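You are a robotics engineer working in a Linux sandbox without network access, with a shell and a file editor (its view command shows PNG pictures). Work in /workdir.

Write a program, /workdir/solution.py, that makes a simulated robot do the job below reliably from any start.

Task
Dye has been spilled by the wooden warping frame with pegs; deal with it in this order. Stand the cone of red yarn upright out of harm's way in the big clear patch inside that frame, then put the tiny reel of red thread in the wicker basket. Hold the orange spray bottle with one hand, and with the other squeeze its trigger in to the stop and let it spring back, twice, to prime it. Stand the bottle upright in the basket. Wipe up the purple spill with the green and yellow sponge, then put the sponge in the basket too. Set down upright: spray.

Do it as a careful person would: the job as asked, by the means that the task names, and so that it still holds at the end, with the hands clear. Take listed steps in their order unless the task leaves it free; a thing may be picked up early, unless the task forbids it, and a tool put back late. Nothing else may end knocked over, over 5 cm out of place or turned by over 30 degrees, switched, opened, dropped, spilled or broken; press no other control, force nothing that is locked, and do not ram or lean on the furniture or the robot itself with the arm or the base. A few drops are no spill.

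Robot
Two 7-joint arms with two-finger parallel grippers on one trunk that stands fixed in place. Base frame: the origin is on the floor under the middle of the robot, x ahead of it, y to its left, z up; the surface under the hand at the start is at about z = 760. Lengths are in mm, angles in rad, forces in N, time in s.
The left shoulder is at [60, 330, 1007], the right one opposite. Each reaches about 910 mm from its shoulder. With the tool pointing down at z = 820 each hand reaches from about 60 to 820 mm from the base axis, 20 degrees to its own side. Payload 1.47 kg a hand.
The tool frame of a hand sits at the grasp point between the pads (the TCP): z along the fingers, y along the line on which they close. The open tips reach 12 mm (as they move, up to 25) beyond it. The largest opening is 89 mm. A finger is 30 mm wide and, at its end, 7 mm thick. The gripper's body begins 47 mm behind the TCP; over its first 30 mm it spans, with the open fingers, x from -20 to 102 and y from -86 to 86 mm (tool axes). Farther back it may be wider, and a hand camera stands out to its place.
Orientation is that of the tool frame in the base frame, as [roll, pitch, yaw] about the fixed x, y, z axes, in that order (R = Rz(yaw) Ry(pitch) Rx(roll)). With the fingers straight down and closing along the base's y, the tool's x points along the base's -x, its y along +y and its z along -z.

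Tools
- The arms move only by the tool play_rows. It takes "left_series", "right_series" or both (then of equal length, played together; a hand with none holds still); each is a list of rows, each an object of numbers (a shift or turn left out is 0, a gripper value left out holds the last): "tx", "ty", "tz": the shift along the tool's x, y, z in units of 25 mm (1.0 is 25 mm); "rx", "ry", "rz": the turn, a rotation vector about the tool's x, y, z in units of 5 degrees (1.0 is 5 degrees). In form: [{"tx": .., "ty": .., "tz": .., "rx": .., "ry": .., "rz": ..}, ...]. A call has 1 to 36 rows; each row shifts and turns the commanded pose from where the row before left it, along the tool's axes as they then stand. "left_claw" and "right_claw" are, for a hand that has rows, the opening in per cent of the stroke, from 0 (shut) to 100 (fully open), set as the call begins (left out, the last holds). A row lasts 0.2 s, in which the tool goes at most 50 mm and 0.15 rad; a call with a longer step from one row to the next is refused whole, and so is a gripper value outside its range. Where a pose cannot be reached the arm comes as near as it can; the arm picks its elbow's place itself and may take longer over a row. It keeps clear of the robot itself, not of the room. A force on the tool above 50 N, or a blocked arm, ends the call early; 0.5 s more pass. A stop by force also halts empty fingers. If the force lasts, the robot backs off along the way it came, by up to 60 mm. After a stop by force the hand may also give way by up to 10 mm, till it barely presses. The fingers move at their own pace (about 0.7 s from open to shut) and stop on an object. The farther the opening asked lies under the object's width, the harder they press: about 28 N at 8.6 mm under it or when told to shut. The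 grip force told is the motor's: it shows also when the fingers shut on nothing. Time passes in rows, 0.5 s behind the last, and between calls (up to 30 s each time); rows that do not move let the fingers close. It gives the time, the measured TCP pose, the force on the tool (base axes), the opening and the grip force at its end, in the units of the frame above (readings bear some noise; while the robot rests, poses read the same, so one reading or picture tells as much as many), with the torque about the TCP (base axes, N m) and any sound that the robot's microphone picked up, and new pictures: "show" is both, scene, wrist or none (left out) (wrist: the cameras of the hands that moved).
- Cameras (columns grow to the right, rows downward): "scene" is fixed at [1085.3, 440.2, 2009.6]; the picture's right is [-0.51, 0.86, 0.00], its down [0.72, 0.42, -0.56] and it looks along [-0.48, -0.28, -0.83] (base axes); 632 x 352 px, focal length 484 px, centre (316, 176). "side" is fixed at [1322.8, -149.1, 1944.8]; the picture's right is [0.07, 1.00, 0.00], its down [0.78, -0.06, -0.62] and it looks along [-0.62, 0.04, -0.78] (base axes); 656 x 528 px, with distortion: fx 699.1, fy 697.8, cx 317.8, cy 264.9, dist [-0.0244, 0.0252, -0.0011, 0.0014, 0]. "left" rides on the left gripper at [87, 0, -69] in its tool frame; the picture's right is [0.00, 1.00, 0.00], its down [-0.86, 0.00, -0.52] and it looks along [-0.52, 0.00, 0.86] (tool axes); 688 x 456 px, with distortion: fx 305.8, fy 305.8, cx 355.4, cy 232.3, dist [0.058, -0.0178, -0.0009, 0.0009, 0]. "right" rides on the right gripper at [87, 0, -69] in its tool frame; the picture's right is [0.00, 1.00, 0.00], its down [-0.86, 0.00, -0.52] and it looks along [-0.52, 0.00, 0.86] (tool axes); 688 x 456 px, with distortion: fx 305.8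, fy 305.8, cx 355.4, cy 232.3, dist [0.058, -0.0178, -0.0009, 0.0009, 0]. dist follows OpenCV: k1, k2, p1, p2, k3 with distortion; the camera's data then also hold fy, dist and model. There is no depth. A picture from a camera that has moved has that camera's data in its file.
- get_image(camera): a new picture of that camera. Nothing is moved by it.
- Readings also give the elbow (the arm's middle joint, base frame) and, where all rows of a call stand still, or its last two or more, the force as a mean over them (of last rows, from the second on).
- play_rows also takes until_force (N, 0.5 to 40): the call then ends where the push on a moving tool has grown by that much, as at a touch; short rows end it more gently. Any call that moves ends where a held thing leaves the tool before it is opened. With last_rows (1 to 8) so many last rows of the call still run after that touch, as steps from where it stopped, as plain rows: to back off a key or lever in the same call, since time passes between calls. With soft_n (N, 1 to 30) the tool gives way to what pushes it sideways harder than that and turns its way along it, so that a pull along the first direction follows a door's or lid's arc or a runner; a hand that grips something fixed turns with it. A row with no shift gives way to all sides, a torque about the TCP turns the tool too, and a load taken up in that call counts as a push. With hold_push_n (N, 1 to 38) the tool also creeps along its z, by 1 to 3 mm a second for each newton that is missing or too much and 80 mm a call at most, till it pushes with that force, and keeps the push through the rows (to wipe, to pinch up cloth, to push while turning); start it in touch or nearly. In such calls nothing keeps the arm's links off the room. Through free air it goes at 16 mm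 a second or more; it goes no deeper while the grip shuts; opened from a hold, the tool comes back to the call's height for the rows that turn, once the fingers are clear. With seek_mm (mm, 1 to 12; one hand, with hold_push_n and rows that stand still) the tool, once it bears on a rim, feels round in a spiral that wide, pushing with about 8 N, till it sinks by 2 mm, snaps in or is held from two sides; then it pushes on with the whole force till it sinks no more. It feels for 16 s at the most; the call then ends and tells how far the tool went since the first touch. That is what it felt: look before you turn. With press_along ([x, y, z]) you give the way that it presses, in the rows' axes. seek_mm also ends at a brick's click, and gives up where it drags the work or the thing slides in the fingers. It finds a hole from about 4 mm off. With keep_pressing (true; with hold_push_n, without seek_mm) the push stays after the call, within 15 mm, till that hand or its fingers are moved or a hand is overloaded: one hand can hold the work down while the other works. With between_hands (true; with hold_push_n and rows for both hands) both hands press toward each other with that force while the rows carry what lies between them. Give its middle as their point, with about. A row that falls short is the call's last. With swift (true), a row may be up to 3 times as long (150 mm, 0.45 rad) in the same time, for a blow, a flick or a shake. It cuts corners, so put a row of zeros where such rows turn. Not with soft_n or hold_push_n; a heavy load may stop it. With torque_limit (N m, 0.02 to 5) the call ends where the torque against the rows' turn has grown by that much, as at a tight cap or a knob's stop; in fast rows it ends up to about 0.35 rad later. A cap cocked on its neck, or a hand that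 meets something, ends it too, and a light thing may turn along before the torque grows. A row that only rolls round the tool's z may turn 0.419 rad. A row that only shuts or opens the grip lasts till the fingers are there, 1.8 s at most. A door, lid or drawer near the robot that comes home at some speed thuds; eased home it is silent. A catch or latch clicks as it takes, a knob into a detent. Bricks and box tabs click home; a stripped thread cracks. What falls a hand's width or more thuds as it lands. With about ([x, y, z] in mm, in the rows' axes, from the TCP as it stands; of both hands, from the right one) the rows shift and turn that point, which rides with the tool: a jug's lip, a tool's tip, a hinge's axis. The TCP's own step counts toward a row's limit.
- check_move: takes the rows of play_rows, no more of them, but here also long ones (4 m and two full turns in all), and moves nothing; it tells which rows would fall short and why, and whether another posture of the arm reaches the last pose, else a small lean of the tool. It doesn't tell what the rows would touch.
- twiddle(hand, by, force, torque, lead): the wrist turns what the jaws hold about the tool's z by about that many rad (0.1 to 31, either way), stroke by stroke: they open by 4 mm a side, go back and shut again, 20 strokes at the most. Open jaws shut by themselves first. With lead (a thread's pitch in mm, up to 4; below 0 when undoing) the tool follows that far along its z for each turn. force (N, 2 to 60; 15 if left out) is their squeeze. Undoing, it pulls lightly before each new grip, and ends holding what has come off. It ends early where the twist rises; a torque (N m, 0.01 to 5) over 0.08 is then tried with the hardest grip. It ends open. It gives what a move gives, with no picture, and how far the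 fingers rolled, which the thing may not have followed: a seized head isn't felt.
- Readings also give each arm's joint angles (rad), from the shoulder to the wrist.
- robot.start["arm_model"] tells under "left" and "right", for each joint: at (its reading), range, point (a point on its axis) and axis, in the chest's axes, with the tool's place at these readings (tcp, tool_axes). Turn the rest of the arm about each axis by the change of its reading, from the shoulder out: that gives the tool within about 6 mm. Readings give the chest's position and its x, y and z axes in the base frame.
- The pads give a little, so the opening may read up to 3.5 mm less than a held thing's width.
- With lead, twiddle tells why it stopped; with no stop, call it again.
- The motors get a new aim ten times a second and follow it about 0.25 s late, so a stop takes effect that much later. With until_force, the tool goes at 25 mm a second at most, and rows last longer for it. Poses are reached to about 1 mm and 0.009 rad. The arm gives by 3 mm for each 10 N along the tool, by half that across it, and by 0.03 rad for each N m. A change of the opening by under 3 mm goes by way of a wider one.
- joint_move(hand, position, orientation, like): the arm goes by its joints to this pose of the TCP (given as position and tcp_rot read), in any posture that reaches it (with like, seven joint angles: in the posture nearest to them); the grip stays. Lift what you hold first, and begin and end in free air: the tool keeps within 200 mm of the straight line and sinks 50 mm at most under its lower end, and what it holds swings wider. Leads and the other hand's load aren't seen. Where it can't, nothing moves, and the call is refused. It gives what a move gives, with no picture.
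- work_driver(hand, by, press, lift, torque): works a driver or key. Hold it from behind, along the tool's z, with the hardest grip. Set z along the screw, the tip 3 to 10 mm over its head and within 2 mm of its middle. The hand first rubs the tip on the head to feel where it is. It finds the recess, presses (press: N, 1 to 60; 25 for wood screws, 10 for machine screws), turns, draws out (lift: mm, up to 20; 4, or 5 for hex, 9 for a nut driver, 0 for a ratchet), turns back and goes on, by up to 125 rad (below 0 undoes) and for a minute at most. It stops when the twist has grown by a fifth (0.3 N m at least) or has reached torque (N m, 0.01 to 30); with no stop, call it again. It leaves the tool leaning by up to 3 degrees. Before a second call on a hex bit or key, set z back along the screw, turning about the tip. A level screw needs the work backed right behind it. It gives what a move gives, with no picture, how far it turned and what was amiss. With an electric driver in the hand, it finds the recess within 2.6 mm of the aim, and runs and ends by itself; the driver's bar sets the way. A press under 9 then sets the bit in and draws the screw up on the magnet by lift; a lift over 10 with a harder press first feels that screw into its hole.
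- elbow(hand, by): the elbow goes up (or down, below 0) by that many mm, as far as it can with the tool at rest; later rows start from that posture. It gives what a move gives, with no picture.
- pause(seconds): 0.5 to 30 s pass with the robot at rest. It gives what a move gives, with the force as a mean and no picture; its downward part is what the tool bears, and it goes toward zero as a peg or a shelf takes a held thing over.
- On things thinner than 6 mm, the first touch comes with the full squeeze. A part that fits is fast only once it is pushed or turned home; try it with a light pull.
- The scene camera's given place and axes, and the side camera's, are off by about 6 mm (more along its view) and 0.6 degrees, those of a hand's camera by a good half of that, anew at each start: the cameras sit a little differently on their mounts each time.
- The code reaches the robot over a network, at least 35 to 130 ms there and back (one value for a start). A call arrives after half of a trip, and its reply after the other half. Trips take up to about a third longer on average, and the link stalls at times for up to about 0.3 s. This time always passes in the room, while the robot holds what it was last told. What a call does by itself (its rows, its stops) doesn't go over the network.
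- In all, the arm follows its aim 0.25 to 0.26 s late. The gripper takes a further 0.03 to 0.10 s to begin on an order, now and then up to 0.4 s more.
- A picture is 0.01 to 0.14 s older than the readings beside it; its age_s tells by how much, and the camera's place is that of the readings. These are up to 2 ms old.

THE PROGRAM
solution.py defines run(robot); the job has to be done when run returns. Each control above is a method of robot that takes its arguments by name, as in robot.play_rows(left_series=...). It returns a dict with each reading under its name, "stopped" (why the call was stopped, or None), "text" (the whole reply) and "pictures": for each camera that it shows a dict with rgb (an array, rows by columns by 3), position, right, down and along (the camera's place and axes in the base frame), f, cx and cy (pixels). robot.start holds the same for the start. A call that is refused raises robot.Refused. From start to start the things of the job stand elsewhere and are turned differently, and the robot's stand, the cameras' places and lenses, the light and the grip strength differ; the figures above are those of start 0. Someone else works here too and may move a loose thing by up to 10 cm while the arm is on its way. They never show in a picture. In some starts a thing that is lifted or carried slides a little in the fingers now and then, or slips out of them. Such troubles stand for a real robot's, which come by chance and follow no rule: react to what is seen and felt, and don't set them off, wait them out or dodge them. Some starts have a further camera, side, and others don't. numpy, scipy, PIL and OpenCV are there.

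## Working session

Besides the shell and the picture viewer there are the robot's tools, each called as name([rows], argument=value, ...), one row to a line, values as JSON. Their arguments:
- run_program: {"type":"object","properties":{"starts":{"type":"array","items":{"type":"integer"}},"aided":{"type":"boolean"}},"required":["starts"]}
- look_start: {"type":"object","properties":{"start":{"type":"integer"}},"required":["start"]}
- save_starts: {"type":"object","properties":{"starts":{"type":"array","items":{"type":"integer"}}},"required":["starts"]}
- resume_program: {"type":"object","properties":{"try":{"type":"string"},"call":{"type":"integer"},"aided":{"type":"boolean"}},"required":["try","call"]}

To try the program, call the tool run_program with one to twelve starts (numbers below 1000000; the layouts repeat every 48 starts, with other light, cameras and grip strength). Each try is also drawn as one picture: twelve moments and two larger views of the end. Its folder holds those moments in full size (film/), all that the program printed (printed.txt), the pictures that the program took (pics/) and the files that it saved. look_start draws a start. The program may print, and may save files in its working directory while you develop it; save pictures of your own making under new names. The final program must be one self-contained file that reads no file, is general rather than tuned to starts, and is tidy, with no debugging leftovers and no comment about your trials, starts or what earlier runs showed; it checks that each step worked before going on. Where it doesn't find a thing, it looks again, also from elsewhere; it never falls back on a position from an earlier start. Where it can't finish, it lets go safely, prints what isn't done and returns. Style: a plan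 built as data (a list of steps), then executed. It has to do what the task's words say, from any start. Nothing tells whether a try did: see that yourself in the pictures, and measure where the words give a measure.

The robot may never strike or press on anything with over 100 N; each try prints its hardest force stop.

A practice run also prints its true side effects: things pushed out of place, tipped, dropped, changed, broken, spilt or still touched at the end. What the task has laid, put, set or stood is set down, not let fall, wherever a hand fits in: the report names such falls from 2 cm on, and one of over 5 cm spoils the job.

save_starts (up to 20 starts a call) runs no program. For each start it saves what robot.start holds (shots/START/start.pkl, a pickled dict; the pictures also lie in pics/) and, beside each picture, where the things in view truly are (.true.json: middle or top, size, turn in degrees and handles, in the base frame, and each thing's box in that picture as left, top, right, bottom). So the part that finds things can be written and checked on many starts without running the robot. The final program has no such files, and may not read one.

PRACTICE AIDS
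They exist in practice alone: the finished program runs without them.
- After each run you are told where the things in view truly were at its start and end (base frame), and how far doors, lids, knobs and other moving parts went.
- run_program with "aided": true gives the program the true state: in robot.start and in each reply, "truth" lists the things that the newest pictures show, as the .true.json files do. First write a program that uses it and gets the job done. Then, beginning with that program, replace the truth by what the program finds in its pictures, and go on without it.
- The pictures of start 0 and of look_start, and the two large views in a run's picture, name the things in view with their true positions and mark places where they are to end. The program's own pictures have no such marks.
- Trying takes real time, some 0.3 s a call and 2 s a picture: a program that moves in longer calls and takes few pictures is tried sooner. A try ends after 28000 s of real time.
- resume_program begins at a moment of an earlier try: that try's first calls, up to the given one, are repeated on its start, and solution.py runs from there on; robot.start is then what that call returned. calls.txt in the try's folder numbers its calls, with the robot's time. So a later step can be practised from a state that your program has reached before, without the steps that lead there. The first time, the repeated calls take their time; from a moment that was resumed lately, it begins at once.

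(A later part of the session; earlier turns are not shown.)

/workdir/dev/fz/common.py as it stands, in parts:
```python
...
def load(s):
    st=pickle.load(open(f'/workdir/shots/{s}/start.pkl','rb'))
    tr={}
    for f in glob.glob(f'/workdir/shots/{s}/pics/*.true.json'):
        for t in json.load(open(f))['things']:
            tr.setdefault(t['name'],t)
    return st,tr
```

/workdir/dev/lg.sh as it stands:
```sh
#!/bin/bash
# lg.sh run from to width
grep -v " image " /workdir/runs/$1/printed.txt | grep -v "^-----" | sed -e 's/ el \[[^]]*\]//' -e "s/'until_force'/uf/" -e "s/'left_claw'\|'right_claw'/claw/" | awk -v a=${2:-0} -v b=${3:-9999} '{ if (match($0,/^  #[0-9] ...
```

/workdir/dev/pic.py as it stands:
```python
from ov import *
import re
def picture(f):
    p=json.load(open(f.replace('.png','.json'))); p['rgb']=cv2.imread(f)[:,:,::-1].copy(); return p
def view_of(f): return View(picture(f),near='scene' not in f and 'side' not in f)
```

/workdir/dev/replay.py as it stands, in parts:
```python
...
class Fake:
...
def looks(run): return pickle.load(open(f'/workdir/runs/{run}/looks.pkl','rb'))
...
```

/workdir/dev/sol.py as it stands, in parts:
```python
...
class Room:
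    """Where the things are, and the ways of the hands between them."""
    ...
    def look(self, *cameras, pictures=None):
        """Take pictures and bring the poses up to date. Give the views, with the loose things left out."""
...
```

```bash
cd /workdir; cat src/h_carry.py
```

```text
# --------------------------------------------------------------------------- taking and setting down

RELAY_COST = 130.0
LIFT = 15.0  # how high things are carried over bare table
DRAG = 45.0  # how far the reel is dragged from what it lies against
PINCH_OPENING = 68


def cheapest(options):
    return sorted(options, key=lambda option: option[0])


def crowding(points, bodies, way=Z, spare=0.0):
    """What it costs that points come near things, here and on their way out."""
    gap = clearance(points, bodies) + spare
    if 2.5 <= gap:
        gap = min(gap, clearance(np.vstack([points + back * way for back in range(25, 180, 25)]), bodies) + spare)
    return max(25 - gap, 0) ** 2 / 8 if 2.5 <= gap else np.inf


def goals_for(room, shape, entries):
    """Those of some (pose, cost) pairs at which a thing has room, and all that look alike, as arrays.

    The sponge is soft, so at a price it may be squeezed in.
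    """
    def tightness(points):
        cost = crowding(points, bodies, spare=3) / 2
        return 80 + 2 * crowding(points, bodies, spare=13) if cost == np.inf and shape is SPONGE else cost

    bodies = room.bodies(but=shape)
    costs = np.array([cost + tightness(placed(at, thing_points(shape)))
                      + 60 * sum(distance(at, other) < 6 for other in room.blocked) for at, cost in entries])
    poses = np.array([at for at, _ in entries])[costs < np.inf, None] @ shape.alike
    return poses.reshape(-1, 4, 4), np.repeat(costs[costs < np.inf], len(shape.alike))


def ranked(room, arm, hold, goals, opening, count=1, bound=np.inf):
    """The few goals that cost least to come to with a hold, as (cost, pose)."""
    poses, costs = goals
    costs = costs + arm.strain(poses @ hold.tool)
    bodies = room.bodies(but=hold.shape)
    found = []
    for index in np.argsort(costs)[:400]:
        if costs[index] >= bound:
            break
        at = poses[index]
        cost = costs[index] + crowding(arm.points(at @ hold.tool, opening), bodies, hold.way_out(at))
        if cost < bound and hold.clears_floor(at):
            found = cheapest([*found, (cost, at)])[:count]
            bound = found[-1][0] if len(found) == count else bound
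    return found


def placing(goals, room, shape):
    """The need to set a thing down at one of some goals: a function that gives its cost for a hold."""
    poses = goals(room, shape)

    def cost(arm, hold, bound=np.inf):
        return next((cost for cost, _ in ranked(room, arm, hold, poses, hold.grip.loose, bound=bound)), np.inf)
    return cost


def picks(room, shape):
    """The ways to come to a thing, as (cost, arm, hold, its pose), the cheapest first."""
    def doubt(arm, hold):
        return 20 * sum(other is arm and tried.shape is shape and angle(tried.tool, hold.tool) < 15
                        for other, tried in room.tried)

    here = room.at[shape] @ shape.alike, np.zeros(len(shape.alike))
    return cheapest((cost + hold.grip.cost + doubt(arm, hold), arm, hold, at)
                    for arm in room.arms for hold in holds_of(shape)
                    for cost, at in ranked(room, arm, hold, here, hold.grip.opening))


def ways_to_take(room, shape, need):
    """The cheapest few ways to take a thing for a need, as (cost, arm, hold, its pose)."""
    ways = []
    for cost, arm, hold, at in picks(room, shape):
        bound = min([way[0] + 10 for way in ways], default=np.inf)
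        if cost < bound and not hold.grip.sideways and (later := need(arm, hold, bound - cost)) < np.inf:
            ways.append((cost + later, arm, hold, at))
    return cheapest(ways)[:6]


def can_take(room, arm, hold, at, *then):
    """Ask the robot whether the arm reaches a thing, and some poses after it."""
    room.park(room.other(arm))
    return arm.reaches([*room.route(arm, arm.aim, hold.clear_of(at), None), at @ hold.tool, *then])


def come_to(room, arm, hold, at):
    """Come down on a thing, following it in the pictures; tell whether it was still there."""
    shape, tool, way = hold.shape, at @ hold.tool, hold.way_out(at)
    room.travel(arm, hold.clear_of(at))
    for back in (45, 0, 0):
        views = room.look(arm.side)
        now = min(room.at[shape] @ shape.alike @ hold.tool, key=lambda other: angle(other, tool))
        gone = back and shape not in room.seen and view_range(shape, at, views) < np.inf
        if gone or distance(now, tool) > (25 if back else 10) or angle(now, tool) > 15:
            return False
        tool = now
        if back:
            arm.move(shifted(tool, way * ((arm.aim - tool)[:3, 3] @ way)))
        if distance(arm.at, shifted(tool, way * back)) > 2.5:
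            arm.feel(shifted(tool, way * back))
    return True


def take(room, arm, hold, at):
    """Close on a thing. If it is not between the fingers, the hand draws back empty."""
    room.park(room.other(arm))
    arm.fingers(hold.grip.opening)
    room.tried.append((arm, hold))
    if come_to(room, arm, hold, at):
        arm.fingers(hold.grip.squeeze)
        if arm.grips(hold.grip):
            arm.hold, arm.snags, arm.shaken = hold, 0, False
            room.fallen.discard(hold.shape)
            room.tried.pop()
            return
        arm.fingers(hold.grip.opening)
    back_off(arm, hold.way_out(at))
    room.range[hold.shape] = np.inf
    room.look(arm.side)


def back_off(arm, way):
    arm.move(shifted(arm.aim, way * (max(HIGH - arm.aim[2, 3], 0) if way[2] > 0.7 else 60)), stride=15)


def above(room, arm, at):
    """The lowest pose of the tool over a goal in which the hand and its load are well clear."""
    hold, bodies = arm.hold, room.bodies()
    cloud = np.vstack([arm.points(at @ hold.tool, round(arm.width)), placed(at, thing_points(hold.shape))])
    rise = max([LIFT] + [rise + 15 for rise in range(0, 250, 15) if clearance(cloud + rise * Z, bodies) < 22])
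    return shifted(at @ hold.tool, rise * Z)


def set_down(room, arm, goals):
    """Carry what an arm holds to the best of the goals, lower it till it touches, and leave it there."""
    shape = arm.hold.shape

    def first_in_reach(options):
        for _, at in options:
            way = room.route(arm, arm.aim, above(room, arm, at), arm.hold)
            if arm.reaches([*way, at @ arm.hold.tool, arm.hold.clear_of(at)]):
                return at
        return None

    room.park(room.other(arm))
    for look in range(4):
        poses, costs = goals(room, shape)
        detour = np.linalg.norm((poses - arm.load_at())[:, :2] * (15, 15, 15, 0.3), axis=(1, 2))
        options = ranked(room, arm, arm.hold, (poses, costs + detour * (1 if look else 0.2)), arm.hold.grip.loose, 4)
        if (at := first_in_reach(options)) is None:
            arm.raise_elbow()
            at = first_in_reach(options)
        if at is None:
            arm.snags += 1
            raise Trouble(f"there is no way to set the {shape.name} down")
        over = above(room, arm, at)
        there = look and distance(arm.aim, over) < 30 and angle(arm.aim, over) < 20
        room.travel(arm, over)
        if there:
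            break
        room.look(arm.side)
    lower(room, arm, at)


def lower(room, arm, at):
    """Lower what an arm holds toward a pose till it touches, or till the fingers could not open, and leave it."""
    shape, over, tool = arm.hold.shape, arm.aim, at @ arm.hold.tool
    height = shape.heights(at).min() - room.floor_at(shape.centre(at))
    hand, bodies = arm.points(tool, arm.hold.grip.loose), room.bodies()
    depth = next((depth for depth in np.arange(0, height - 8, 2) if clearance(hand - depth * Z, bodies) < 0),
                 height + 20)
    if over[2, 3] < tool[2, 3] + 25 or not arm.move(shifted(tool, LIFT * Z), stride=5, until_force=4.0):
        arm.move(shifted(tool, -depth * Z), stride=2, until_force=3.0)
    if arm.at[2, 3] > tool[2, 3] + 18:
        room.blocked.append(at)
        arm.snags += 1
        arm.move(over, stride=10)
        raise Trouble(f"the {shape.name} met something on its way down")
    room.drop(shape, at)
    leave(room, arm)
    room.look(arm.side)


def let_down(room, arm):
    """Lower what an arm holds right where it is till it touches, and leave it."""
    shape = arm.hold.shape
    arm.move(shifted(arm.aim, Z * (TABLE - 20 - shape.heights(arm.load_at()).min())), stride=3, until_force=3.0)
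    room.drop(shape, arm.load_at())
    leave(room, arm)


def leave(room, arm):
    """Open the fingers as far as there is room and draw back. A sponge that clings to them is gripped anew."""
    shape, grip, down = arm.hold.shape, arm.hold.grip, arm.aim
    way, bodies = arm.hold.way_out(room.at[shape]), room.bodies()
    opening = max(opening for opening in (grip.loose, (grip.loose + grip.opening) // 2, grip.opening)
                  if opening == grip.loose or crowding(arm.points(down, opening), bodies, way) < 45)
    arm.let_go(opening)
    for _ in range(3 * (shape is SPONGE)):
        arm.move(shifted(down, 55 * Z), stride=8)
        views = room.unhidden(shape, room.at[shape], [room.view(arm.side)])
        if max((0, 12, 32, 44), key=lambda rise: settle(shape, shifted(room.at[shape], rise * Z), views)[1]) < 30:
            break
        arm.move(shifted(down, -8 * Z), stride=5, until_force=8.0)
        arm.fingers(grip.width + 6)
        arm.fingers(opening)
    back_off(arm, way)


def on_table(room, shape):
    """Goals on free table in front of the frame, where both hands can reach."""
    entries, bodies = [], room.bodies(but=shape)
    for x, y in product(range(-290, -100, 30), range(-210, 241, 30)):
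        spot = placed(room.at[FRAME], np.array([x, y, 0]))
        if not (np.linalg.norm(room.dye - spot, axis=1) < 55).any():
            cost = np.hypot(x + 220, spot[1]) / 6 + FAR - clearance(spot + ring(30, 75), bodies)
            entries += [(shape.resting(spot, heading, rest), cost + 20 * index)
                        for index, rest in enumerate(shape.rests[:2 if shape is SPONGE else 1])
                        for heading in ([0] if shape.spins(rest) else range(0, shape.period, 30))]
    if not shape.leans(room.at[shape]) and (shape not in TALL or upright(room, shape)):
        entries.append((room.at[shape], 400 if room.holder(shape) else np.inf))
    poses, costs = goals_for(room, shape, entries)
    plain = [hold for hold in holds_of(shape) if abs(hold.tool[2, 2]) > 0.9]
    reach = [np.min([arm.strain(poses @ hold.tool) for hold in plain], axis=0) for arm in room.arms]
    return poses, costs + np.minimum(sum(reach), 200)


def upright(room, shape):
    return slant(room.at[shape][:3, 2]) < 8


def raisings(room, arm, hold, at):
    """The ways to stand a lying thing up with its foot on the table, as (cost, its poses), the easiest first."""
    shape, bodies = hold.shape, room.bodies(but=hold.shape)
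    hinge, shares = unit(np.cross(at[:3, 2], Z)), np.linspace(0, 1, 13)
    options = []
    for yaw, x, y in product(range(-120, 121, 30), (0, -50, 50, 100), (0, -60, 60)):
        poses = [pose(at[:3, 3] + share * np.array([x, y, 0]),
                      turn(Z, share * yaw) @ turn(hinge, share * slant(at[:3, 2])) @ at[:3, :3]) for share in shares]
        poses = np.array([shifted(at, Z * (TABLE + 2 - shape.heights(at).min())) for at in poses])
        tool = poses[-1] @ hold.tool
        wrist = placed(tool, -WRIST_BEHIND * Z)
        reaching_over = max(tool[:3, 2] @ unit(arm.shoulder - tool[:3, 3]), 0)
        cost = (arm.effort(poses @ hold.tool).max() + slant(-tool[:3, 2]) + abs(yaw) / 10 + np.hypot(x, y) / 8
                + max(330 - np.hypot(*wrist[:2]), 0) / 4 + max(room.at[FRAME][0, 3] - 280 - poses[-1, 0, 3], 0)
                + 150 * reaching_over)
        options.append((cost, poses))
    for cost, poses in takewhile(lambda option: option[0] < np.inf, cheapest(options)):
        hand = [arm.points(at @ hold.tool, hold.grip.loose) for at in poses[1:]]
        gap = min(clearance(np.vstack(hand + [hand[-1] + 60 * hold.way_out(poses[-1])]), bodies),
                  *[clearance(placed(at, thing_points(shape)), bodies) + 100 * (1 - share) ** 4
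                    for at, share in zip(poses, shares)])
        if gap > 8:
            yield cost + (FAR - gap) ** 2 / 8, poses


def stand_up(room, shape):
    """Try the best way to stand up a thing that lies on the table; tell whether there was one."""
    if upright(room, shape) or shape.leans(room.at[shape]) or shape not in TALL:
        return False
    ways = [(cost + later, arm, hold, at, poses) for cost, arm, hold, at in picks(room, shape)[:20]
            for later, poses in islice(raisings(room, arm, hold, at), 3)]
    for _, arm, hold, at, poses in cheapest(ways):
        if can_take(room, arm, hold, at, *poses[1:] @ hold.tool):
            take(room, arm, hold, at)
            if arm.hold:
                room.tried.append((arm, hold))
                tip_up(room, arm)
            return True
    return False


def tip_up(room, arm):
    """Stand up the lying thing that an arm has gripped. Where the arm cannot, it lays it down again."""
    hold, lying = arm.hold, arm.load_at()
    options = cheapest(islice(raisings(room, arm, hold, lying), 20))
    poses = next((poses for _, poses in options if arm.reaches(poses[1:] @ hold.tool)), lying[None])
    tools = poses @ hold.tool
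    try:
        for leg in np.array_split(tools, min(len(tools), 4)):
            arm.raise_elbow(if_under=200)
            arm.move(*leg, stride=10)
    except Trouble:
        if not arm.hold:
            raise
        arm.move(*tools[np.argmin([angle(tool, arm.at) for tool in tools])::-1], stride=10)
        poses = [lying]
    lower(room, arm, poses[-1])


def take_for(room, shape, need):
    """Try the best way to take a thing for a need; tell whether there was one."""
    for _, arm, hold, at in ways_to_take(room, shape, need):
        if can_take(room, arm, hold, at):
            take(room, arm, hold, at)
            if arm.hold:
                arm.move(shifted(arm.aim, (LIFT + 2) * Z), stride=6)
            return True
    return False


def pinches(room, shape):
    """Ways to close on a small thing anyhow and drag it back, as (cost, arm, the tool's pose, the way back)."""
    at, bodies = room.at[shape], room.bodies(but=shape)
    options = []
    for arm, heading, tilt, short in product(room.arms, range(0, 360, 15), (20, 35, 50, 65), (0, 6, 12)):
        way = turn(Z, heading) @ -X
        tool = tool_pose(shape.centre(at) + short * way, heading, tilt) @ pose(-15 * Z)
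        tool = shifted(tool, Z * max(TABLE + 4 - placed(tool, hand_points(26))[:, 2].min(), 0))
        if (cost := arm.strain(tool) + 2 * short) < np.inf:
            hand = arm.points(tool, PINCH_OPENING)
            cost += crowding(np.vstack([hand, placed(at, thing_points(shape))]) + DRAG * way, bodies)
            gap = min(clearance(hand + share * DRAG * way, bodies) for share in (0, 0.5))
            if gap > 0 and cost < np.inf:
                options.append((cost + 3 * max(10 - gap, 0), arm, tool, way))
    return cheapest(options)


def drag_clear(room, shape):
    """Try to drag the reel away from what it has rolled against; tell whether there was a way."""
    for _, arm, tool, way in pinches(room, shape)[:6] if shape is REEL else ():
        middle, before = shape.centre(room.at[shape]), shifted(tool, DRAG * way)
        room.park(room.other(arm))
        if arm.reaches([*room.route(arm, arm.aim, before, None), tool]):
            arm.fingers(PINCH_OPENING)
            room.travel(arm, shifted(before, 30 * Z))
            room.look(arm.side)
            if np.linalg.norm(shift := (shape.centre(room.at[shape]) - middle) * (1, 1, 0)) < 15:
                arm.feel(shifted(before, shift))
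                arm.move(shifted(tool, shift), stride=4, until_force=4.0)
                arm.fingers(0)
                arm.move(shifted(before, shift + 2 * Z), stride=3)
                arm.fingers(PINCH_OPENING)
            back_off(arm, Z)
            room.look(arm.side)
            return True
    return False


def fetch(room, shape, need):
    """Get a thing into a hand in a way that meets a need, by way of the table if it must; give the arm."""
    for _ in range(4):
        if not room.holder(shape):
            room.find(shape)
            if not (stand_up(room, shape) or take_for(room, shape, need(room, shape))
                    or take_for(room, shape, placing(on_table, room, shape)) or drag_clear(room, shape)):
                raise Trouble(f"there is no way to take the {shape.name}")
        if arm := room.holder(shape):
            if arm.snags < 2 and need(room, shape)(arm, arm.hold) < np.inf:
                return arm
            set_down(room, arm, on_table)
    raise Trouble(f"the {shape.name} could not be taken")
```

```bash
cd /workdir; cat src/i_steps.py src/j_plan.py
```

```text
# ------------------------------------------------------------------------------------- the places

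# The basket just takes all three things. Along the diagonal from the bottle's corner:
BOTTLE_OUT, SPONGE_OUT, REEL_ASIDE = 51.0, -23.0, 56.0
# The sponge may come to lie on the basket's sloping walls or on the reel, at these heights and tilts:
SPONGE_SEATS = ((7, 0), (14, 0), (25, 0), (40, 0), (47, 0), (7, 8), (7, -8), (14, 8), (14, -8), (14, 20), (14, -20))


def in_patch(room, shape):
    """Goals in the clear patch of the frame."""
    return goals_for(room, shape, [(shifted(pose(room.patch), -X * nearer), nearer * 2) for nearer in (0, 10, 20)])


def diagonals(room):
    """Frames on the basket's floor with x toward each corner, and what the sponge would cost with the bottle there."""
    arm = room.nearest(room.at[BASKET][:3, 3])
    reel = [(REEL.obstacles, room.at[REEL])] if REEL in room.at and not room.holder(REEL) else []
    for corner in range(45, 360, 90):
        frame = room.at[BASKET] @ pose(BASKET_FLOOR * Z, turn(Z, corner))
        tool = frame @ tool_pose((SPONGE_OUT - 7, 0, 50), 180, 0)
        cost = 2 * arm.strain(tool) + crowding(arm.points(tool, 74), [(FRAME.obstacles, room.at[FRAME])])
        sponge = placed(frame @ pose((SPONGE_OUT, 0, 12)), thing_points(SPONGE))
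        yield frame, min(cost, 300.0) + 200 * (clearance(np.vstack([arm.points(tool, 74), sponge]), reel) < 0)


def in_basket(room, shape):
    """Goals in the basket that leave room for what is still to come."""
    entries = []
    for frame, later in diagonals(room):
        if shape is REEL:
            shorts = (0, 6, 12) if upright(room, REEL) else (0, 6, 12, 24)
            entries += [(frame @ REEL.resting(np.array([along, side * (REEL_ASIDE - short)]), heading, rest, 0),
                         later + 3 * short + along / 2 + 30 * (rest is not REEL.rests[0]))
                        for side, short, along, rest in product((1, -1), shorts, (0, 10), REEL.rests)
                        for heading in ([0] if REEL.spins(rest) else (0, 45, 90, 135))]
        elif shape is BOTTLE:
            entries += [(frame @ pose((BOTTLE_OUT - short, aside, 0), turn(Z, heading)), later + 6 * short)
                        for short, aside, heading in product((0, 3, 8, 16), (0, -5, 5), (90, -90))]
        else:
            spots = np.array(list(product((0, -3, 3, -7, 7), (0, -5, 5)))) + (SPONGE_OUT, 0)
            entries += [(frame @ SPONGE.resting(spot, heading, turn(Y, tilt) @ rest, lift),
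                         (lift - 7) * (1 if lift < 20 else 4) + abs(tilt) * 1.5 + 2.5 * (spot[0] - spots[:, 0].min()))
                        for spot, heading, (lift, tilt), rest
                        in product(spots, (0, -12, 12), SPONGE_SEATS, SPONGE.rests[:2])]
    return goals_for(room, shape, entries)


def stands_in_patch(room, shape):
    return upright(room, shape) and np.linalg.norm((room.at[shape][:3, 3] - room.patch)[:2]) < 45


def lies_in_basket(room, shape):
    return room.in_basket(shape.centre(room.at[shape]), margin=8)


def stands_in_basket(room, shape):
    return upright(room, shape) and lies_in_basket(room, shape)


# -------------------------------------------------------------------------------------- the steps

STROKES = 2
TRIGGER_FREE = 78.0  # an opening that lets the trigger all the way out
WIPE_PUSH = 6.0


def get_bearings(room):
    """Find the things, the frame with its clear patch, and the spill."""
    views = room.look("scene", *SIDES, pictures=room.robot.start["pictures"]) + room.survey()
    room.at[FRAME] = search_frame(views)
    for lookout in ((120, 60, 0), (120, -100, 0), (220, 0, 0)):
        views += room.look_at(placed(room.at[FRAME], np.array(lookout)))
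        room.at[FRAME] = search_frame(views)
        room.patch, free = clear_patch(room.at[FRAME], views)
        room.dye = spill_in(room, [view for view in views if view.near])
        if quality(FRAME, room.at[FRAME], views) > 0.35 and free > 60:
            room.align_scene()
            return
    raise Trouble("the frame and its clear patch are not to be seen")


def spill_in(room, views):
    x, y = room.at[FRAME][:2, 3]
    return dye_in(views, (x - 330, x - 30), (y - 330, y + 330))


def put(room, shape, goals, is_there):
    room.find(BASKET)
    if not room.holder(shape):
        room.find(shape)
    if room.holder(shape) or not is_there(room, shape):
        set_down(room, fetch(room, shape, partial(placing, goals)), goals)
        room.find(shape)
        if not is_there(room, shape):
            raise Trouble(f"the {shape.name} is not where it was put")


def confirm(room, *placings):
    """Look everything over, and put back what is out of place. The reel may lie hidden in the basket."""
    room.survey()
    seen = room.seen
    room.find(BASKET)
    room.look_at(room.at[BASKET][:3, 3], height=350)
    seen = seen | room.seen
    for shape, goals, is_there in placings:
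        if not (is_there(room, shape) if shape in seen else shape is REEL and not room.holder(REEL)):
            put(room, shape, goals, is_there)


def at_trigger(at, arm, ahead=10.5):
    """The level pose, camera beneath, in which an arm's fingers lie round the bottle's neck and trigger."""
    side = np.sign(at[:3, 1] @ (arm.shoulder - at[:3, 3]))
    return at @ tool_pose((ahead, 0, 157), 90 * side, -90)


def priming_places(room, arm, hold):
    """Poses just over the table in which one arm holds the bottle for the other, as (cost, pose)."""
    other, bodies = room.other(arm), room.bodies(but=BOTTLE)
    places = []
    for x, y, lift, heading in product((360, 400, 440), (0, 50, 100), (LIFT, 60), (0, 180)):
        at = pose((x, other.sign * y, TABLE + lift), turn(Z, heading))
        tool = at_trigger(at, other)
        gap = min(clearance(other.points(tool @ pose(-back * Z), 89), bodies) for back in (0, 90, 170))
        cost = (arm.strain(at @ hold.tool) + other.effort(tool) + crowding(placed(at, thing_points(BOTTLE)), bodies)
                + 5 * (30 - gap) + np.hypot(x - 400, y - 80) / 10 + lift / 3)
        if gap > 12 and cost < np.inf:
            places.append((cost, at))
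    return cheapest(places)


def priming(room, shape):
    """The need to hold the bottle for the other hand, and to stand it in the basket afterwards."""
    into_basket = placing(in_basket, room, shape)

    def cost(arm, hold, bound=np.inf):
        if slant(-hold.tool[:3, 2]) > 35 or arm is not room.nearest(room.at[BASKET][:3, 3]):
            return np.inf
        return next((cost + into_basket(arm, hold, bound) for cost, _ in priming_places(room, arm, hold)), np.inf)
    return cost


def prime(room, shape):
    if room.strokes == STROKES:
        return
    room.find(BASKET)
    holder = fetch(room, shape, priming)
    arm = room.other(holder)
    room.park(arm)
    room.travel(holder, priming_places(room, holder, holder.hold)[0][1] @ holder.hold.tool)
    arm.fingers(89)
    ready = at_trigger(holder.load_at(), arm, 14) @ pose(-90 * Z)
    aside = ready @ pose(-80 * Z)
    arm.move(shifted(aside, Z * (arm.aim[2, 3] - aside[2, 3])), aside, ready)
    seen = sight(room, holder, arm)
    slide = placed(seen, holder.hold.tool[:3, 3]) - holder.at[:3, 3]
    camera_error = slide - np.clip(slide, -4, 4)  # a longer slide would have been felt
    holder.note_load(at := shifted(seen, -camera_error))
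    try:
        arm.move(at_trigger(at, arm, 14) @ pose(-60 * Z), stride=15)
        arm.feel(at_trigger(at, arm, 14))
        arm.move(at_trigger(at, arm), stride=3)
        while room.strokes < STROKES:
            stroke(room, holder, arm)
    except Trouble:
        holder.snags = 2
        raise
    finally:
        arm.fingers(89)
        arm.move(ready, stride=12)
        if holder.hold:
            holder.note_load(shifted(sight(room, holder, arm), -camera_error))
        arm.move(aside, shifted(aside, 170 * Z))
        room.park(arm)


def sight(room, holder, arm):
    """Where the bottle seems to sit in the holder's fingers, seen from the side, which also tells its facing."""
    views, poses = [room.view(arm.side)], (holder.load_at(), turned_round(holder.load_at()))
    fits = [holder.load_fits(at, views)[-1] for at in poses]
    best = int(fits[1][1] > fits[0][1] + 400)
    if quality(BOTTLE, fits[best][0], views) < 0.3:
        return poses[0]
    holder.note_load(poses[best])
    return fits[best][0]


def stroke(room, holder, arm):
    """Squeeze the trigger till it clicks at its stop, and let it spring back."""
    holder.check_grip()
    arm.fingers(0)
    clicked = arm.clicked
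    room.strokes += clicked
    holder.check_grip()
    arm.fingers(TRIGGER_FREE)
    room.robot.pause(seconds=1.0)
    if not clicked:
        raise Trouble("the trigger did not go to its stop")


def lanes(dye, heading, rest):
    """The sponge's poses at the ends of overlapping lanes that run across its length over the dye."""
    axes = turn(Z, heading)
    low, high = (dye @ axes).min(0), (dye @ axes).max(0)
    spread = max(high[0] - low[0] - 45, 10)
    middles = (low[0] + high[0]) / 2 + np.linspace(-spread, spread, int(spread / 32) + 2) / 2
    return np.array([SPONGE.resting(axes @ (x, y, 0), heading, rest) for index, x in enumerate(middles)
                     for y in (low[1] - 18, high[1] + 18)[::(-1) ** index]])


def best_lanes(room, arm, hold):
    """The cheapest lanes over the dye for a hold, as (cost, the tool's poses)."""
    rest, bodies = SPONGE.rests[int(hold.tool[2, 2] > 0)], room.bodies(but=SPONGE)
    options = []
    for heading in range(0, 360, 30):
        ends = lanes(room.dye, heading, rest)
        cost = arm.strain(ends @ hold.tool).max() + len(ends)
        if cost < np.inf:
            cost += crowding(np.vstack([np.vstack([arm.points(at @ hold.tool, 41), placed(at, SPONGE.corners)])
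                                        for at in ends[[0, 1, -2, -1]]]), bodies)
        options.append((cost, ends @ hold.tool))
    return min(options, key=lambda option: option[0])


def wiping(room, shape):
    """The need to wipe with the sponge, and if it can be to put it in the basket with the same hold."""
    into_basket = placing(in_basket, room, shape)

    def cost(arm, hold, bound=np.inf):
        first = best_lanes(room, arm, hold)[0]
        return first + min(into_basket(arm, hold, RELAY_COST), RELAY_COST) if first < bound else np.inf
    return cost


def look_for_dye(room, middle, arm=None):
    views = room.look_at(middle, arm, height=290 if arm else 400)
    room.dye = spill_in(room, views + room.look(room.other(arm or room.nearest(middle)).side))


def wipe(room, shape):
    if not room.wipes and not room.holder(shape):
        look_for_dye(room, room.dye.mean(0) if len(room.dye) else placed(room.at[FRAME], -170 * X))
    if not len(room.dye):
        raise Trouble("the spill is not to be seen")
    room.find(BASKET)
    middle = room.dye.mean(0)
    for _ in range(4):
        arm = fetch(room, shape, wiping)
        room.park(room.other(arm))
        first, *ends = best_lanes(room, arm, arm.hold)[1]
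        room.travel(arm, shifted(first, 30 * Z))
        room.wipes += 1
        if not arm.move(shifted(first, -20 * Z), stride=3, until_force=3.0):
            raise Trouble("the sponge did not touch the table")
        ends = [shifted(end, Z * (arm.aim[2, 3] - end[2, 3])) for end in [*ends, *ends[-2::-1], first]]
        for end in ends:
            arm.move(shifted(end, Z * (arm.aim[2, 3] - end[2, 3])), stride=10, hold_push_n=WIPE_PUSH,
                     press_along=[float(value) for value in -arm.aim[2, :3]])
        arm.move(shifted(arm.aim, 40 * Z), stride=10)
        look_for_dye(room, middle, arm)
        if len(room.dye) * CELL ** 2 < 20:
            return
    raise Trouble("dye is left on the table")


# --------------------------------------------------------------------------------------- the plan

ATTEMPTS = 12

CONE_IN_PATCH = (CONE, in_patch, stands_in_patch)
REEL_IN_BASKET = (REEL, in_basket, lies_in_basket)
BOTTLE_IN_BASKET = (BOTTLE, in_basket, stands_in_basket)
SPONGE_IN_BASKET = (SPONGE, in_basket, lies_in_basket)

PLAN = [
    ("find the things, the frame and the spill", get_bearings),
    ("stand the cone of red yarn in the frame's clear patch", put, *CONE_IN_PATCH),
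    ("put the reel of red thread in the basket", put, *REEL_IN_BASKET),
    ("prime the spray bottle", prime, BOTTLE),
    ("stand the spray bottle in the basket", put, *BOTTLE_IN_BASKET),
    ("wipe up the spill", wipe, SPONGE),
    ("put the sponge in the basket", put, *SPONGE_IN_BASKET),
    ("see that all is still in place", confirm, CONE_IN_PATCH, REEL_IN_BASKET, BOTTLE_IN_BASKET, SPONGE_IN_BASKET),
]


def steady(room, arm):
    """Set a shaken load down, to grip it anew, if it is upright and just over the table; else lift it clear."""
    at, arm.shaken = arm.load_at(), False
    if arm.hold.shape.heights(at).min() < TABLE + 30 and slant(at[:3, 2]) < 8:
        let_down(room, arm)
    else:
        arm.move(shifted(arm.aim, LIFT * Z), stride=5)


def recover(room):
    """Free the hands and look at everything anew."""
    for arm in sorted(room.arms, key=lambda arm: bool(arm.hold)):
        with suppress(Trouble):
            if arm.hold and arm.shaken:
                steady(room, arm)
            elif not arm.hold and arm.at[2, 3] < HIGH:
                arm.fingers(max(arm.width, 55))
                back_off(arm, Z)
    if BASKET in room.at and not any(arm.hold for arm in room.arms):
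        room.look_at(room.at[BASKET][:3, 3], height=350)
    room.survey()


def carry_out(room, text, action, *details):
    """Do a step, starting over from a fresh look whatever goes wrong; tell whether it worked."""
    for attempt in range(ATTEMPTS):
        try:
            if attempt:
                recover(room)
            action(room, *details)
            return True
        except Exception as trouble:
            print(f"{text}: {trouble}")
    return False


def withdraw(room):
    """Set down whatever is still held, on free table or else right where it is, and take the hands away."""
    for arm in room.arms:
        with suppress(Trouble, room.robot.Refused):
            if arm.hold:
                set_down(room, arm, on_table)
        with suppress(Trouble, room.robot.Refused):
            if arm.hold:
                let_down(room, arm)
            room.park(arm)


def run(robot):
    room = Room(robot)
    done = len(list(takewhile(lambda step: carry_out(room, *step), PLAN)))
    withdraw(room)
    print("Not done: " + "; ".join(text for text, *_ in PLAN[done:]) if PLAN[done:] else "The job is done.")
```

```bash
cd /workdir; cat dev/mock.py | head -120; cat dev/replay.py; free -m
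```

```text
import sol, sys, time, warnings; warnings.simplefilter("ignore")
from sol import *
from ov import true_poses
from common import load
class Mock:
    class Refused(Exception): pass
    def __init__(s,n):
        st,tr=load(n); s.start=st; s.T=true_poses(tr); s.log=[]
        if BOTTLE not in s.T: s.T[BOTTLE]=BOTTLE.resting(np.array([259.,-203]),float(sys.argv[3]) if len(sys.argv)>3 else -50,BOTTLE.rests[1])
        if BOTTLE.leans(s.T[BOTTLE]):
            b=s.T[BOTTLE]; s.T[BOTTLE]=min((BOTTLE.resting(BOTTLE.centre(b),h,r) for h in range(360) for r in BOTTLE.rests),key=lambda a:angle(a,b))
        s.at={h:pose(st[h+'_position'],Rotation.from_euler('xyz',st[h+'_tcp_rot']).as_matrix()) for h in SIDES}
        s.w={h:89. for h in SIDES}; s.held={h:None for h in SIDES}; s.calls=0; s.rowsn=0; s.pics=0; s.mingap=99
        F=s.T[FRAME]; g=level_grid((-185,-115),(-110,-10),0).reshape(-1,3); s.dye=placed(F,g)
    def reply(s,stopped=None):
        r={'stopped':stopped,'text':'click'}
        for h in SIDES:
            r[h+'_position']=s.at[h][:3,3]; r[h+'_tcp_rot']=Rotation.from_matrix(s.at[h][:3,:3]).as_euler('xyz'); r[h+'_gripper_width']=s.w[h]
            r[h+'_grasp_force']=20 if s.held[h] else 0; r[h+'_elbow']=[100,SIDES[h]*330,1300]; r[h+'_contact_force']=[0,0,0]; r[h+'_mean force']=[0,0,0]
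        return r
    def check_move(s,**k): s.calls+=1; return {'text':'every row is in reach'}
    def pause(s,**k): return s.reply()
    def play_rows(s,until_force=None,hold_push_n=None,**k):
        s.calls+=1
        h='left' if 'left_series' in k else 'right'
        assert len(k[h+'_series'])<=36
        if h+'_claw' in k:
            w=k[h+'_claw']*.89
            if s.held[h] and w>s.w[h]+3: s.log.append(f'{h[0]} puts {s.held[h][0].name[:4]}'); s.held[h]=None
            if not s.held[h]:
                s.w[h]=w
                o='left' if h=='right' else 'right'
                if w<39:
                    if s.held[o]: s.w[h]=52
                    else:
                        for shape in (CONE,REEL,BOTTLE,SPONGE):
                            for hold in holds_of(shape):
                                for a in s.T[shape]@shape.alike@hold.tool:
                                    if distance(a,s.at[h])<2 and angle(a,s.at[h])<2 and not s.held[h]:
                                        s.held[h]=(shape,inverse(s.at[h])@s.T[shape]); s.w[h]=hold.grip.width
                                        s.log.append(f'{h[0]} takes {shape.name[:4]}({slant(-s.at[h][:3,2]):.0f},{hold.grip.point[0]},{hold.grip.back})')
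        for r in k[h+'_series']:
            s.rowsn+=1
            t=np.array([r.get(a,0) for a in('tx','ty','tz')])*25; rv=np.radians([r.get(a,0)*5 for a in('rx','ry','rz')])
            assert np.linalg.norm(t)<=50 and np.linalg.norm(rv)<=.15,(t,rv)
            s.at[h]=s.at[h]@pose(t,Rotation.from_rotvec(rv).as_matrix())
            arm=s.room.arms[h=='right']; tw=arm.twist(s.at[h]); 
            if not -12<tw<315 or arm.stretch(s.at[h])>645: s.log.append(f'!!{h} twist {tw:.0f} stretch {arm.stretch(s.at[h]):.0f} at {s.at[h][:3,3].round()}')
            if s.held[h]:
                shape,rel=s.held[h]; s.T[shape]=s.at[h]@rel
                under=s.room.floor_at(shape.centre(s.T[shape]))-shape.heights(s.T[shape]).min()
                if until_force and under>0:
                    s.at[h]=shifted(s.at[h],under*Z); s.T[shape]=s.at[h]@rel
                    return s.reply('stopped: as was asked')
                if hold_push_n: s.dye=s.dye[:0]
        return s.reply()
def look(room,*cams,pictures=None):
    m=room.robot; m.room=room; m.pics+=len(cams); room.seen=set()
    for shape in LOOSE:
        if not room.holder(shape): room.at[shape]=m.T[shape]; room.range[shape]=300; room.seen.add(shape)
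    return [type("V",(),{"near":True})()]
Room.look=look; Room.align_scene=lambda *a:None; Room.view=lambda *a:None; Room.unhidden=lambda *a:[]
def go(n):
    m=Mock(n)
    sol.search_frame=lambda v:m.T[FRAME]; sol.settle=lambda sh,at,*a,**k:(at,1); sol.fit=sol.settle; sol.quality=lambda *a:1
    sol.clear_patch=lambda f,v:(placed(f,np.array([124,92,0.])),100); sol.spill_in=lambda r,v:m.dye
    sol.ATTEMPTS=2; t=time.time(); run(m)
    B=inverse(m.T[BASKET])
    print(n,f'{time.time()-t:.0f}s calls',m.calls,'rows',m.rowsn,'pics',m.pics,', '.join(x for x in m.log[:40] if 'puts' not in x),[(B@m.T[x])[:3,3].round().tolist() for x in (REEL,BOTTLE,SPONGE)],'gap',round(clearance(placed(m.T[SPONGE],thing_points(SPONGE)),[(BOTTLE.obstacles,m.T[BOTTLE])])),round(clearance(placed(m.T[SPONGE],thing_points(SPONGE)),[(BASKET.obstacles,m.T[BASKET])])),flush=True)
if __name__=='__main__':
    for n in range(int(sys.argv[1]),int(sys.argv[2])): go(n)
from pic import *
import sol
SH={s.name:s for s in (*LOOSE,FRAME)}
class Fake:
    class Refused(Exception): pass
    def __init__(s,run):
        s.start=load(int(run.split('start')[1])%48)[0]
        s.files=[f for f in sorted(glob.glob(f'/workdir/runs/{run}/pics/*.png')) if not os.path.basename(f).startswith('000_')]
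        s.i=0
    def get_image(s,camera):
        f=s.files[s.i]; s.i+=1; assert camera in f,(camera,f); s.last=f
        return {'pictures':{camera:picture(f)}}
def looks(run): return pickle.load(open(f'/workdir/runs/{run}/looks.pkl','rb'))
def room_before(run,rec):
    r=Room(Fake(run)); r.robot.i=rec['first']
    r.at={SH[k]:v for k,v in rec['before'].items()}; r.range={k:rec.get("range",{}).get(k.name,400) for k in r.at}
    for a,(at,w,e,h) in zip(r.arms,rec['arms']):
        a.at=a.aim=at; a.width=w; a.elbow=e
        if h: a.hold=Hold(SH[h[0]],SH[h[0]].grips[h[1]],h[2])
    return r
               total        used        free      shared  buff/cache   available
Mem:            3984         380        3614          13         226        3604
Swap:              0           0           0
```

View /workdir/runs/038_start1012/film.png

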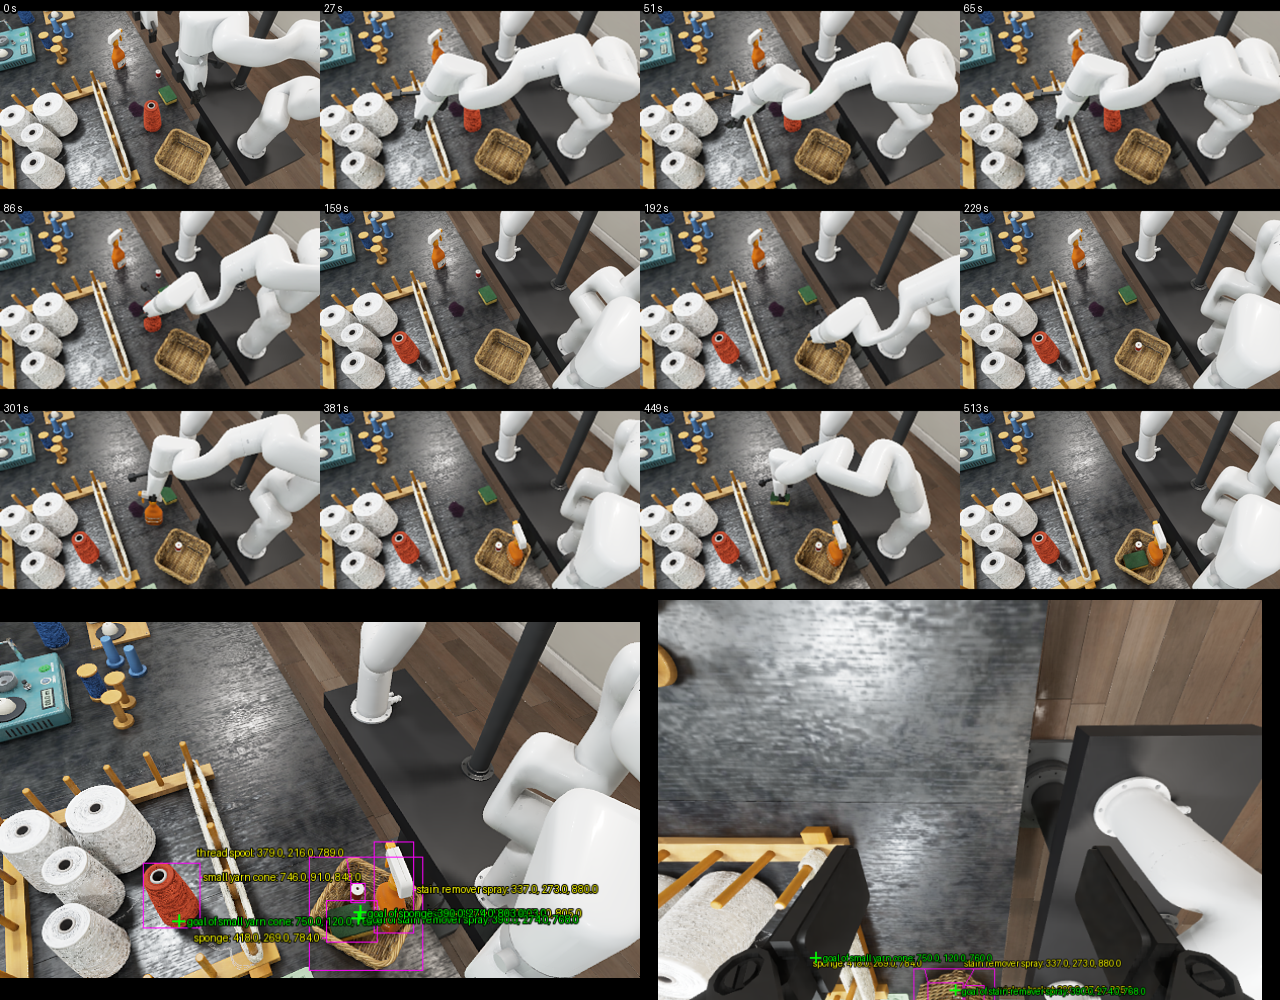

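```bash
cd /workdir/dev; ./lg.sh 038_start1012 0 45 200
```

```text
== find the things,the frame and the spill
 look ('scene','left','right') 3.2s: cone[436,65,847]; bottle[449,-390,872]; basket[390,275,804]; sponge[300,-65,776]; reel[289,-217,782] 
 #1 t=11 l 36r at [351,511,1099] tilt 0 w 88.7 g 0 F [0.1,-0.8,0.6] [move <travel] 
 #2 t=12 l 1r at [351,511,1099] tilt 0 w 88.7 g 0 F [-0.2,0.4,0.8] [move <travel] 
 #3 t=20 r 36r at [350,-510,1101] tilt 0 w 88.6 g 0 F [0.6,-0.1,0.5] [move <travel] 
 #4 t=20 r 1r at [350,-509,1100] tilt 0 w 88.6 g 0 F [-0.3,0.1,0.6] [move <travel] 
 look ('scene','left','right') 0.5s: cone[436,65,847]; bottle[452,-399,872]; basket[390,275,804]; sponge[300,-65,776]; reel[289,-217,782] 
 #9 t=27 l 18r at [642,107,1056] tilt 30 w 88.7 g 0 F [0.0,-0.1,0.8] [move <travel] 
 look ('left',) 0.1s: 
 #11 t=33 l 18r at [349,509,1098] tilt 0 w 88.7 g 0 F [0.0,-0.2,-0.5] [move <travel] 
 #13 t=38 r 18r at [639,-130,1055] tilt 30 w 88.6 g 0 F [0.7,-0.7,0.5] [move <travel] 
 look ('right',) 0.1s: 
 #15 t=44 r 18r at [350,-508,1100] tilt 0 w 88.6 g 0 F [-0.3,-0.7,-0.6] [move <travel] 
 #17 t=48 l 19r at [664,80,1047] tilt 45 w 88.7 g 0 F [-0.4,0.2,0.1] [move <travel] 
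 look ('left',) 0.1s: 
find the things,the frame and the spill: the frame and its clear patch are not to be seen
 #20 t=54 l 13r at [357,281,1023] tilt 15 w 88.7 g 0 F [-0.7,0.3,0.1] [move <travel] 
 look ('left',) 0.1s: basket[387,275,804]; sponge[300,-65,776] 
 #22 t=58 l 16r at [348,510,1100] tilt 0 w 88.7 g 0 F [-0.2,0.3,0.0] [move <travel] 
 look ('scene','left','right') 0.4s: cone[436,65,847]; bottle[452,-399,872]; basket[387,275,804]; sponge[300,-65,776]; reel[289,-217,782] 
 look ('scene','left','right') 0.4s: cone[436,65,847]; bottle[452,-399,872]; basket[387,275,804]; sponge[300,-65,776]; reel[289,-217,782] 
 look ('scene','left','right') 0.4s: cone[436,65,847]; bottle[452,-399,872]; basket[387,275,804]; sponge[300,-65,776]; reel[289,-217,782] 
 #30 t=65 l 18r at [638,108,1056] tilt 30 w 88.7 g 0 F [0.1,-1.0,0.5] [move <travel] 
 look ('left',) 0.1s: 
 done cpu 17s dye 5188 patch [745,93,760]
== stand the cone of red yarn in the frame's clear patch
 #33 t=71 l 18r at [350,511,1100] tilt 0 w 88.7 g 0 F [0.0,0.5,-0.2] [move <travel] 
 look ('scene','left','right') 0.4s: cone[436,65,847]; bottle[452,-400,872]; basket[387,275,804]; sponge[300,-65,776]; reel[289,-217,782] 
 #38 t=73 l 2r {claw: 100.0} at [350,510,1100] tilt 0 w 88.7 g 0 F [-0.5,0.3,-0.1] [fingers <take] 
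 #39 t=78 l 24r at [435,68,1030] tilt 30 w 88.7 g 0 F [0.0,0.5,0.2] [move <travel] 
 look ('left',) 0.1s: cone[438,63,847]; basket[387,275,804]; sponge[303,-62,776]; reel[289,-217,782] 
 #41 t=79 l 1r at [437,66,1030] tilt 30 w 88.7 g 0 F [-0.5,-0.6,-0.4] [move <come_to] 
 #42 t=83 l 16r {uf: 6.0} at [438,66,953] tilt 30 w 88.7 g 0 F [0.1,-0.2,0.1] [move <feel] 
 look ('left',) 0.1s: cone[438,62,847]; sponge[303,-62,776]; reel[291,-216,782] 
 #44 t=86 l 10r {uf: 6.0} at [438,65,908] tilt 30 w 88.7 g 0 F [0.0,-0.3,-0.1] [move <feel] 
 look ('left',) 0.1s: cone[438,61,847]; sponge[304,-63,776] 
```

```bash
cd /workdir/dev; cat > q51.py <<'E'
from replay import *
run=sys.argv[1]
f=Fake(run); f.start=load(int(run.split('start')[1]))[0]; r=Room(f)
L=looks(run); views=[]; ims=[]
for rec in L[:int(sys.argv[2])]:
    for a,(at,w,e,h) in zip(r.arms,rec['arms']): a.at=a.aim=at; a.width=w; a.elbow=e
    i=f.i
    views+=r.look(*rec['cams'],pictures=f.start['pictures'] if rec['start'] else None)
    ims+=[f.start['pictures'][c]['rgb'][:,:,::-1] for c in rec['cams']] if rec['start'] else [cv2.imread(x) for x in f.files[i:f.i]]
ims=[cv2.resize(i,(516,342)) for i in ims]
while len(ims)%3: ims.append(ims[0]*0)
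cv2.imwrite('r.png',np.vstack([np.hstack(ims[i:i+3]) for i in range(0,len(ims),3)]))
E
python3 q51.py 038_start1012 5
```

```text
Traceback (most recent call last):
  File "/workdir/dev/q51.py", line 2, in <module>
    run=sys.argv[1]
        ^^^
NameError: name 'sys' is not defined. Did you forget to import 'sys'?
```

View /workdir/dev/r.png

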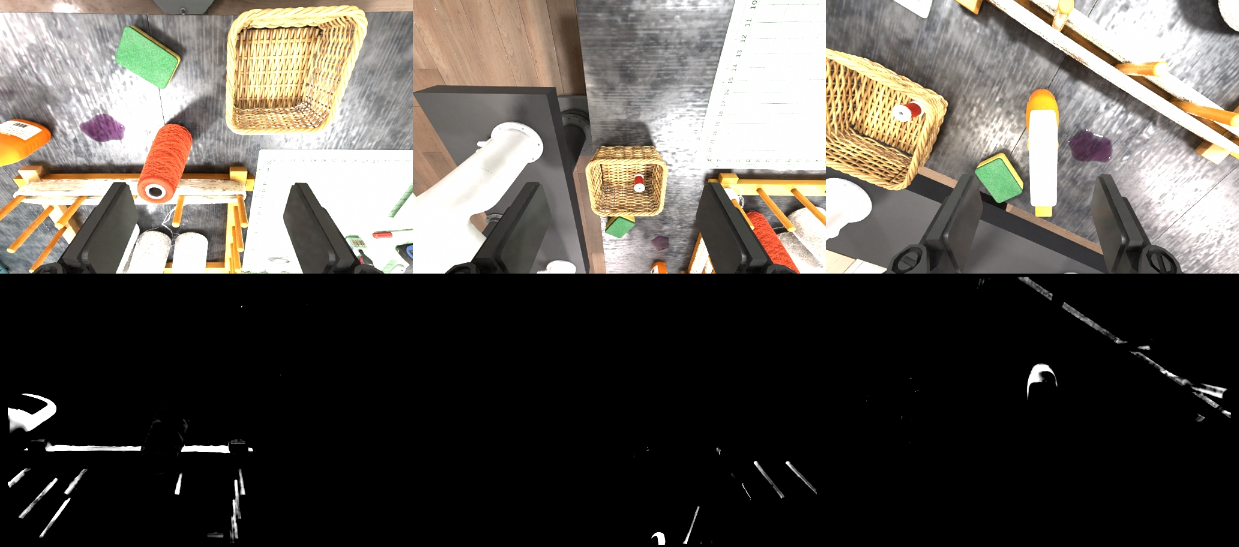

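```bash
cd /workdir/dev; sed -i '1a import sys' q51.py; python3 q51.py 038_start1012 5
```

```text
(no output)
```

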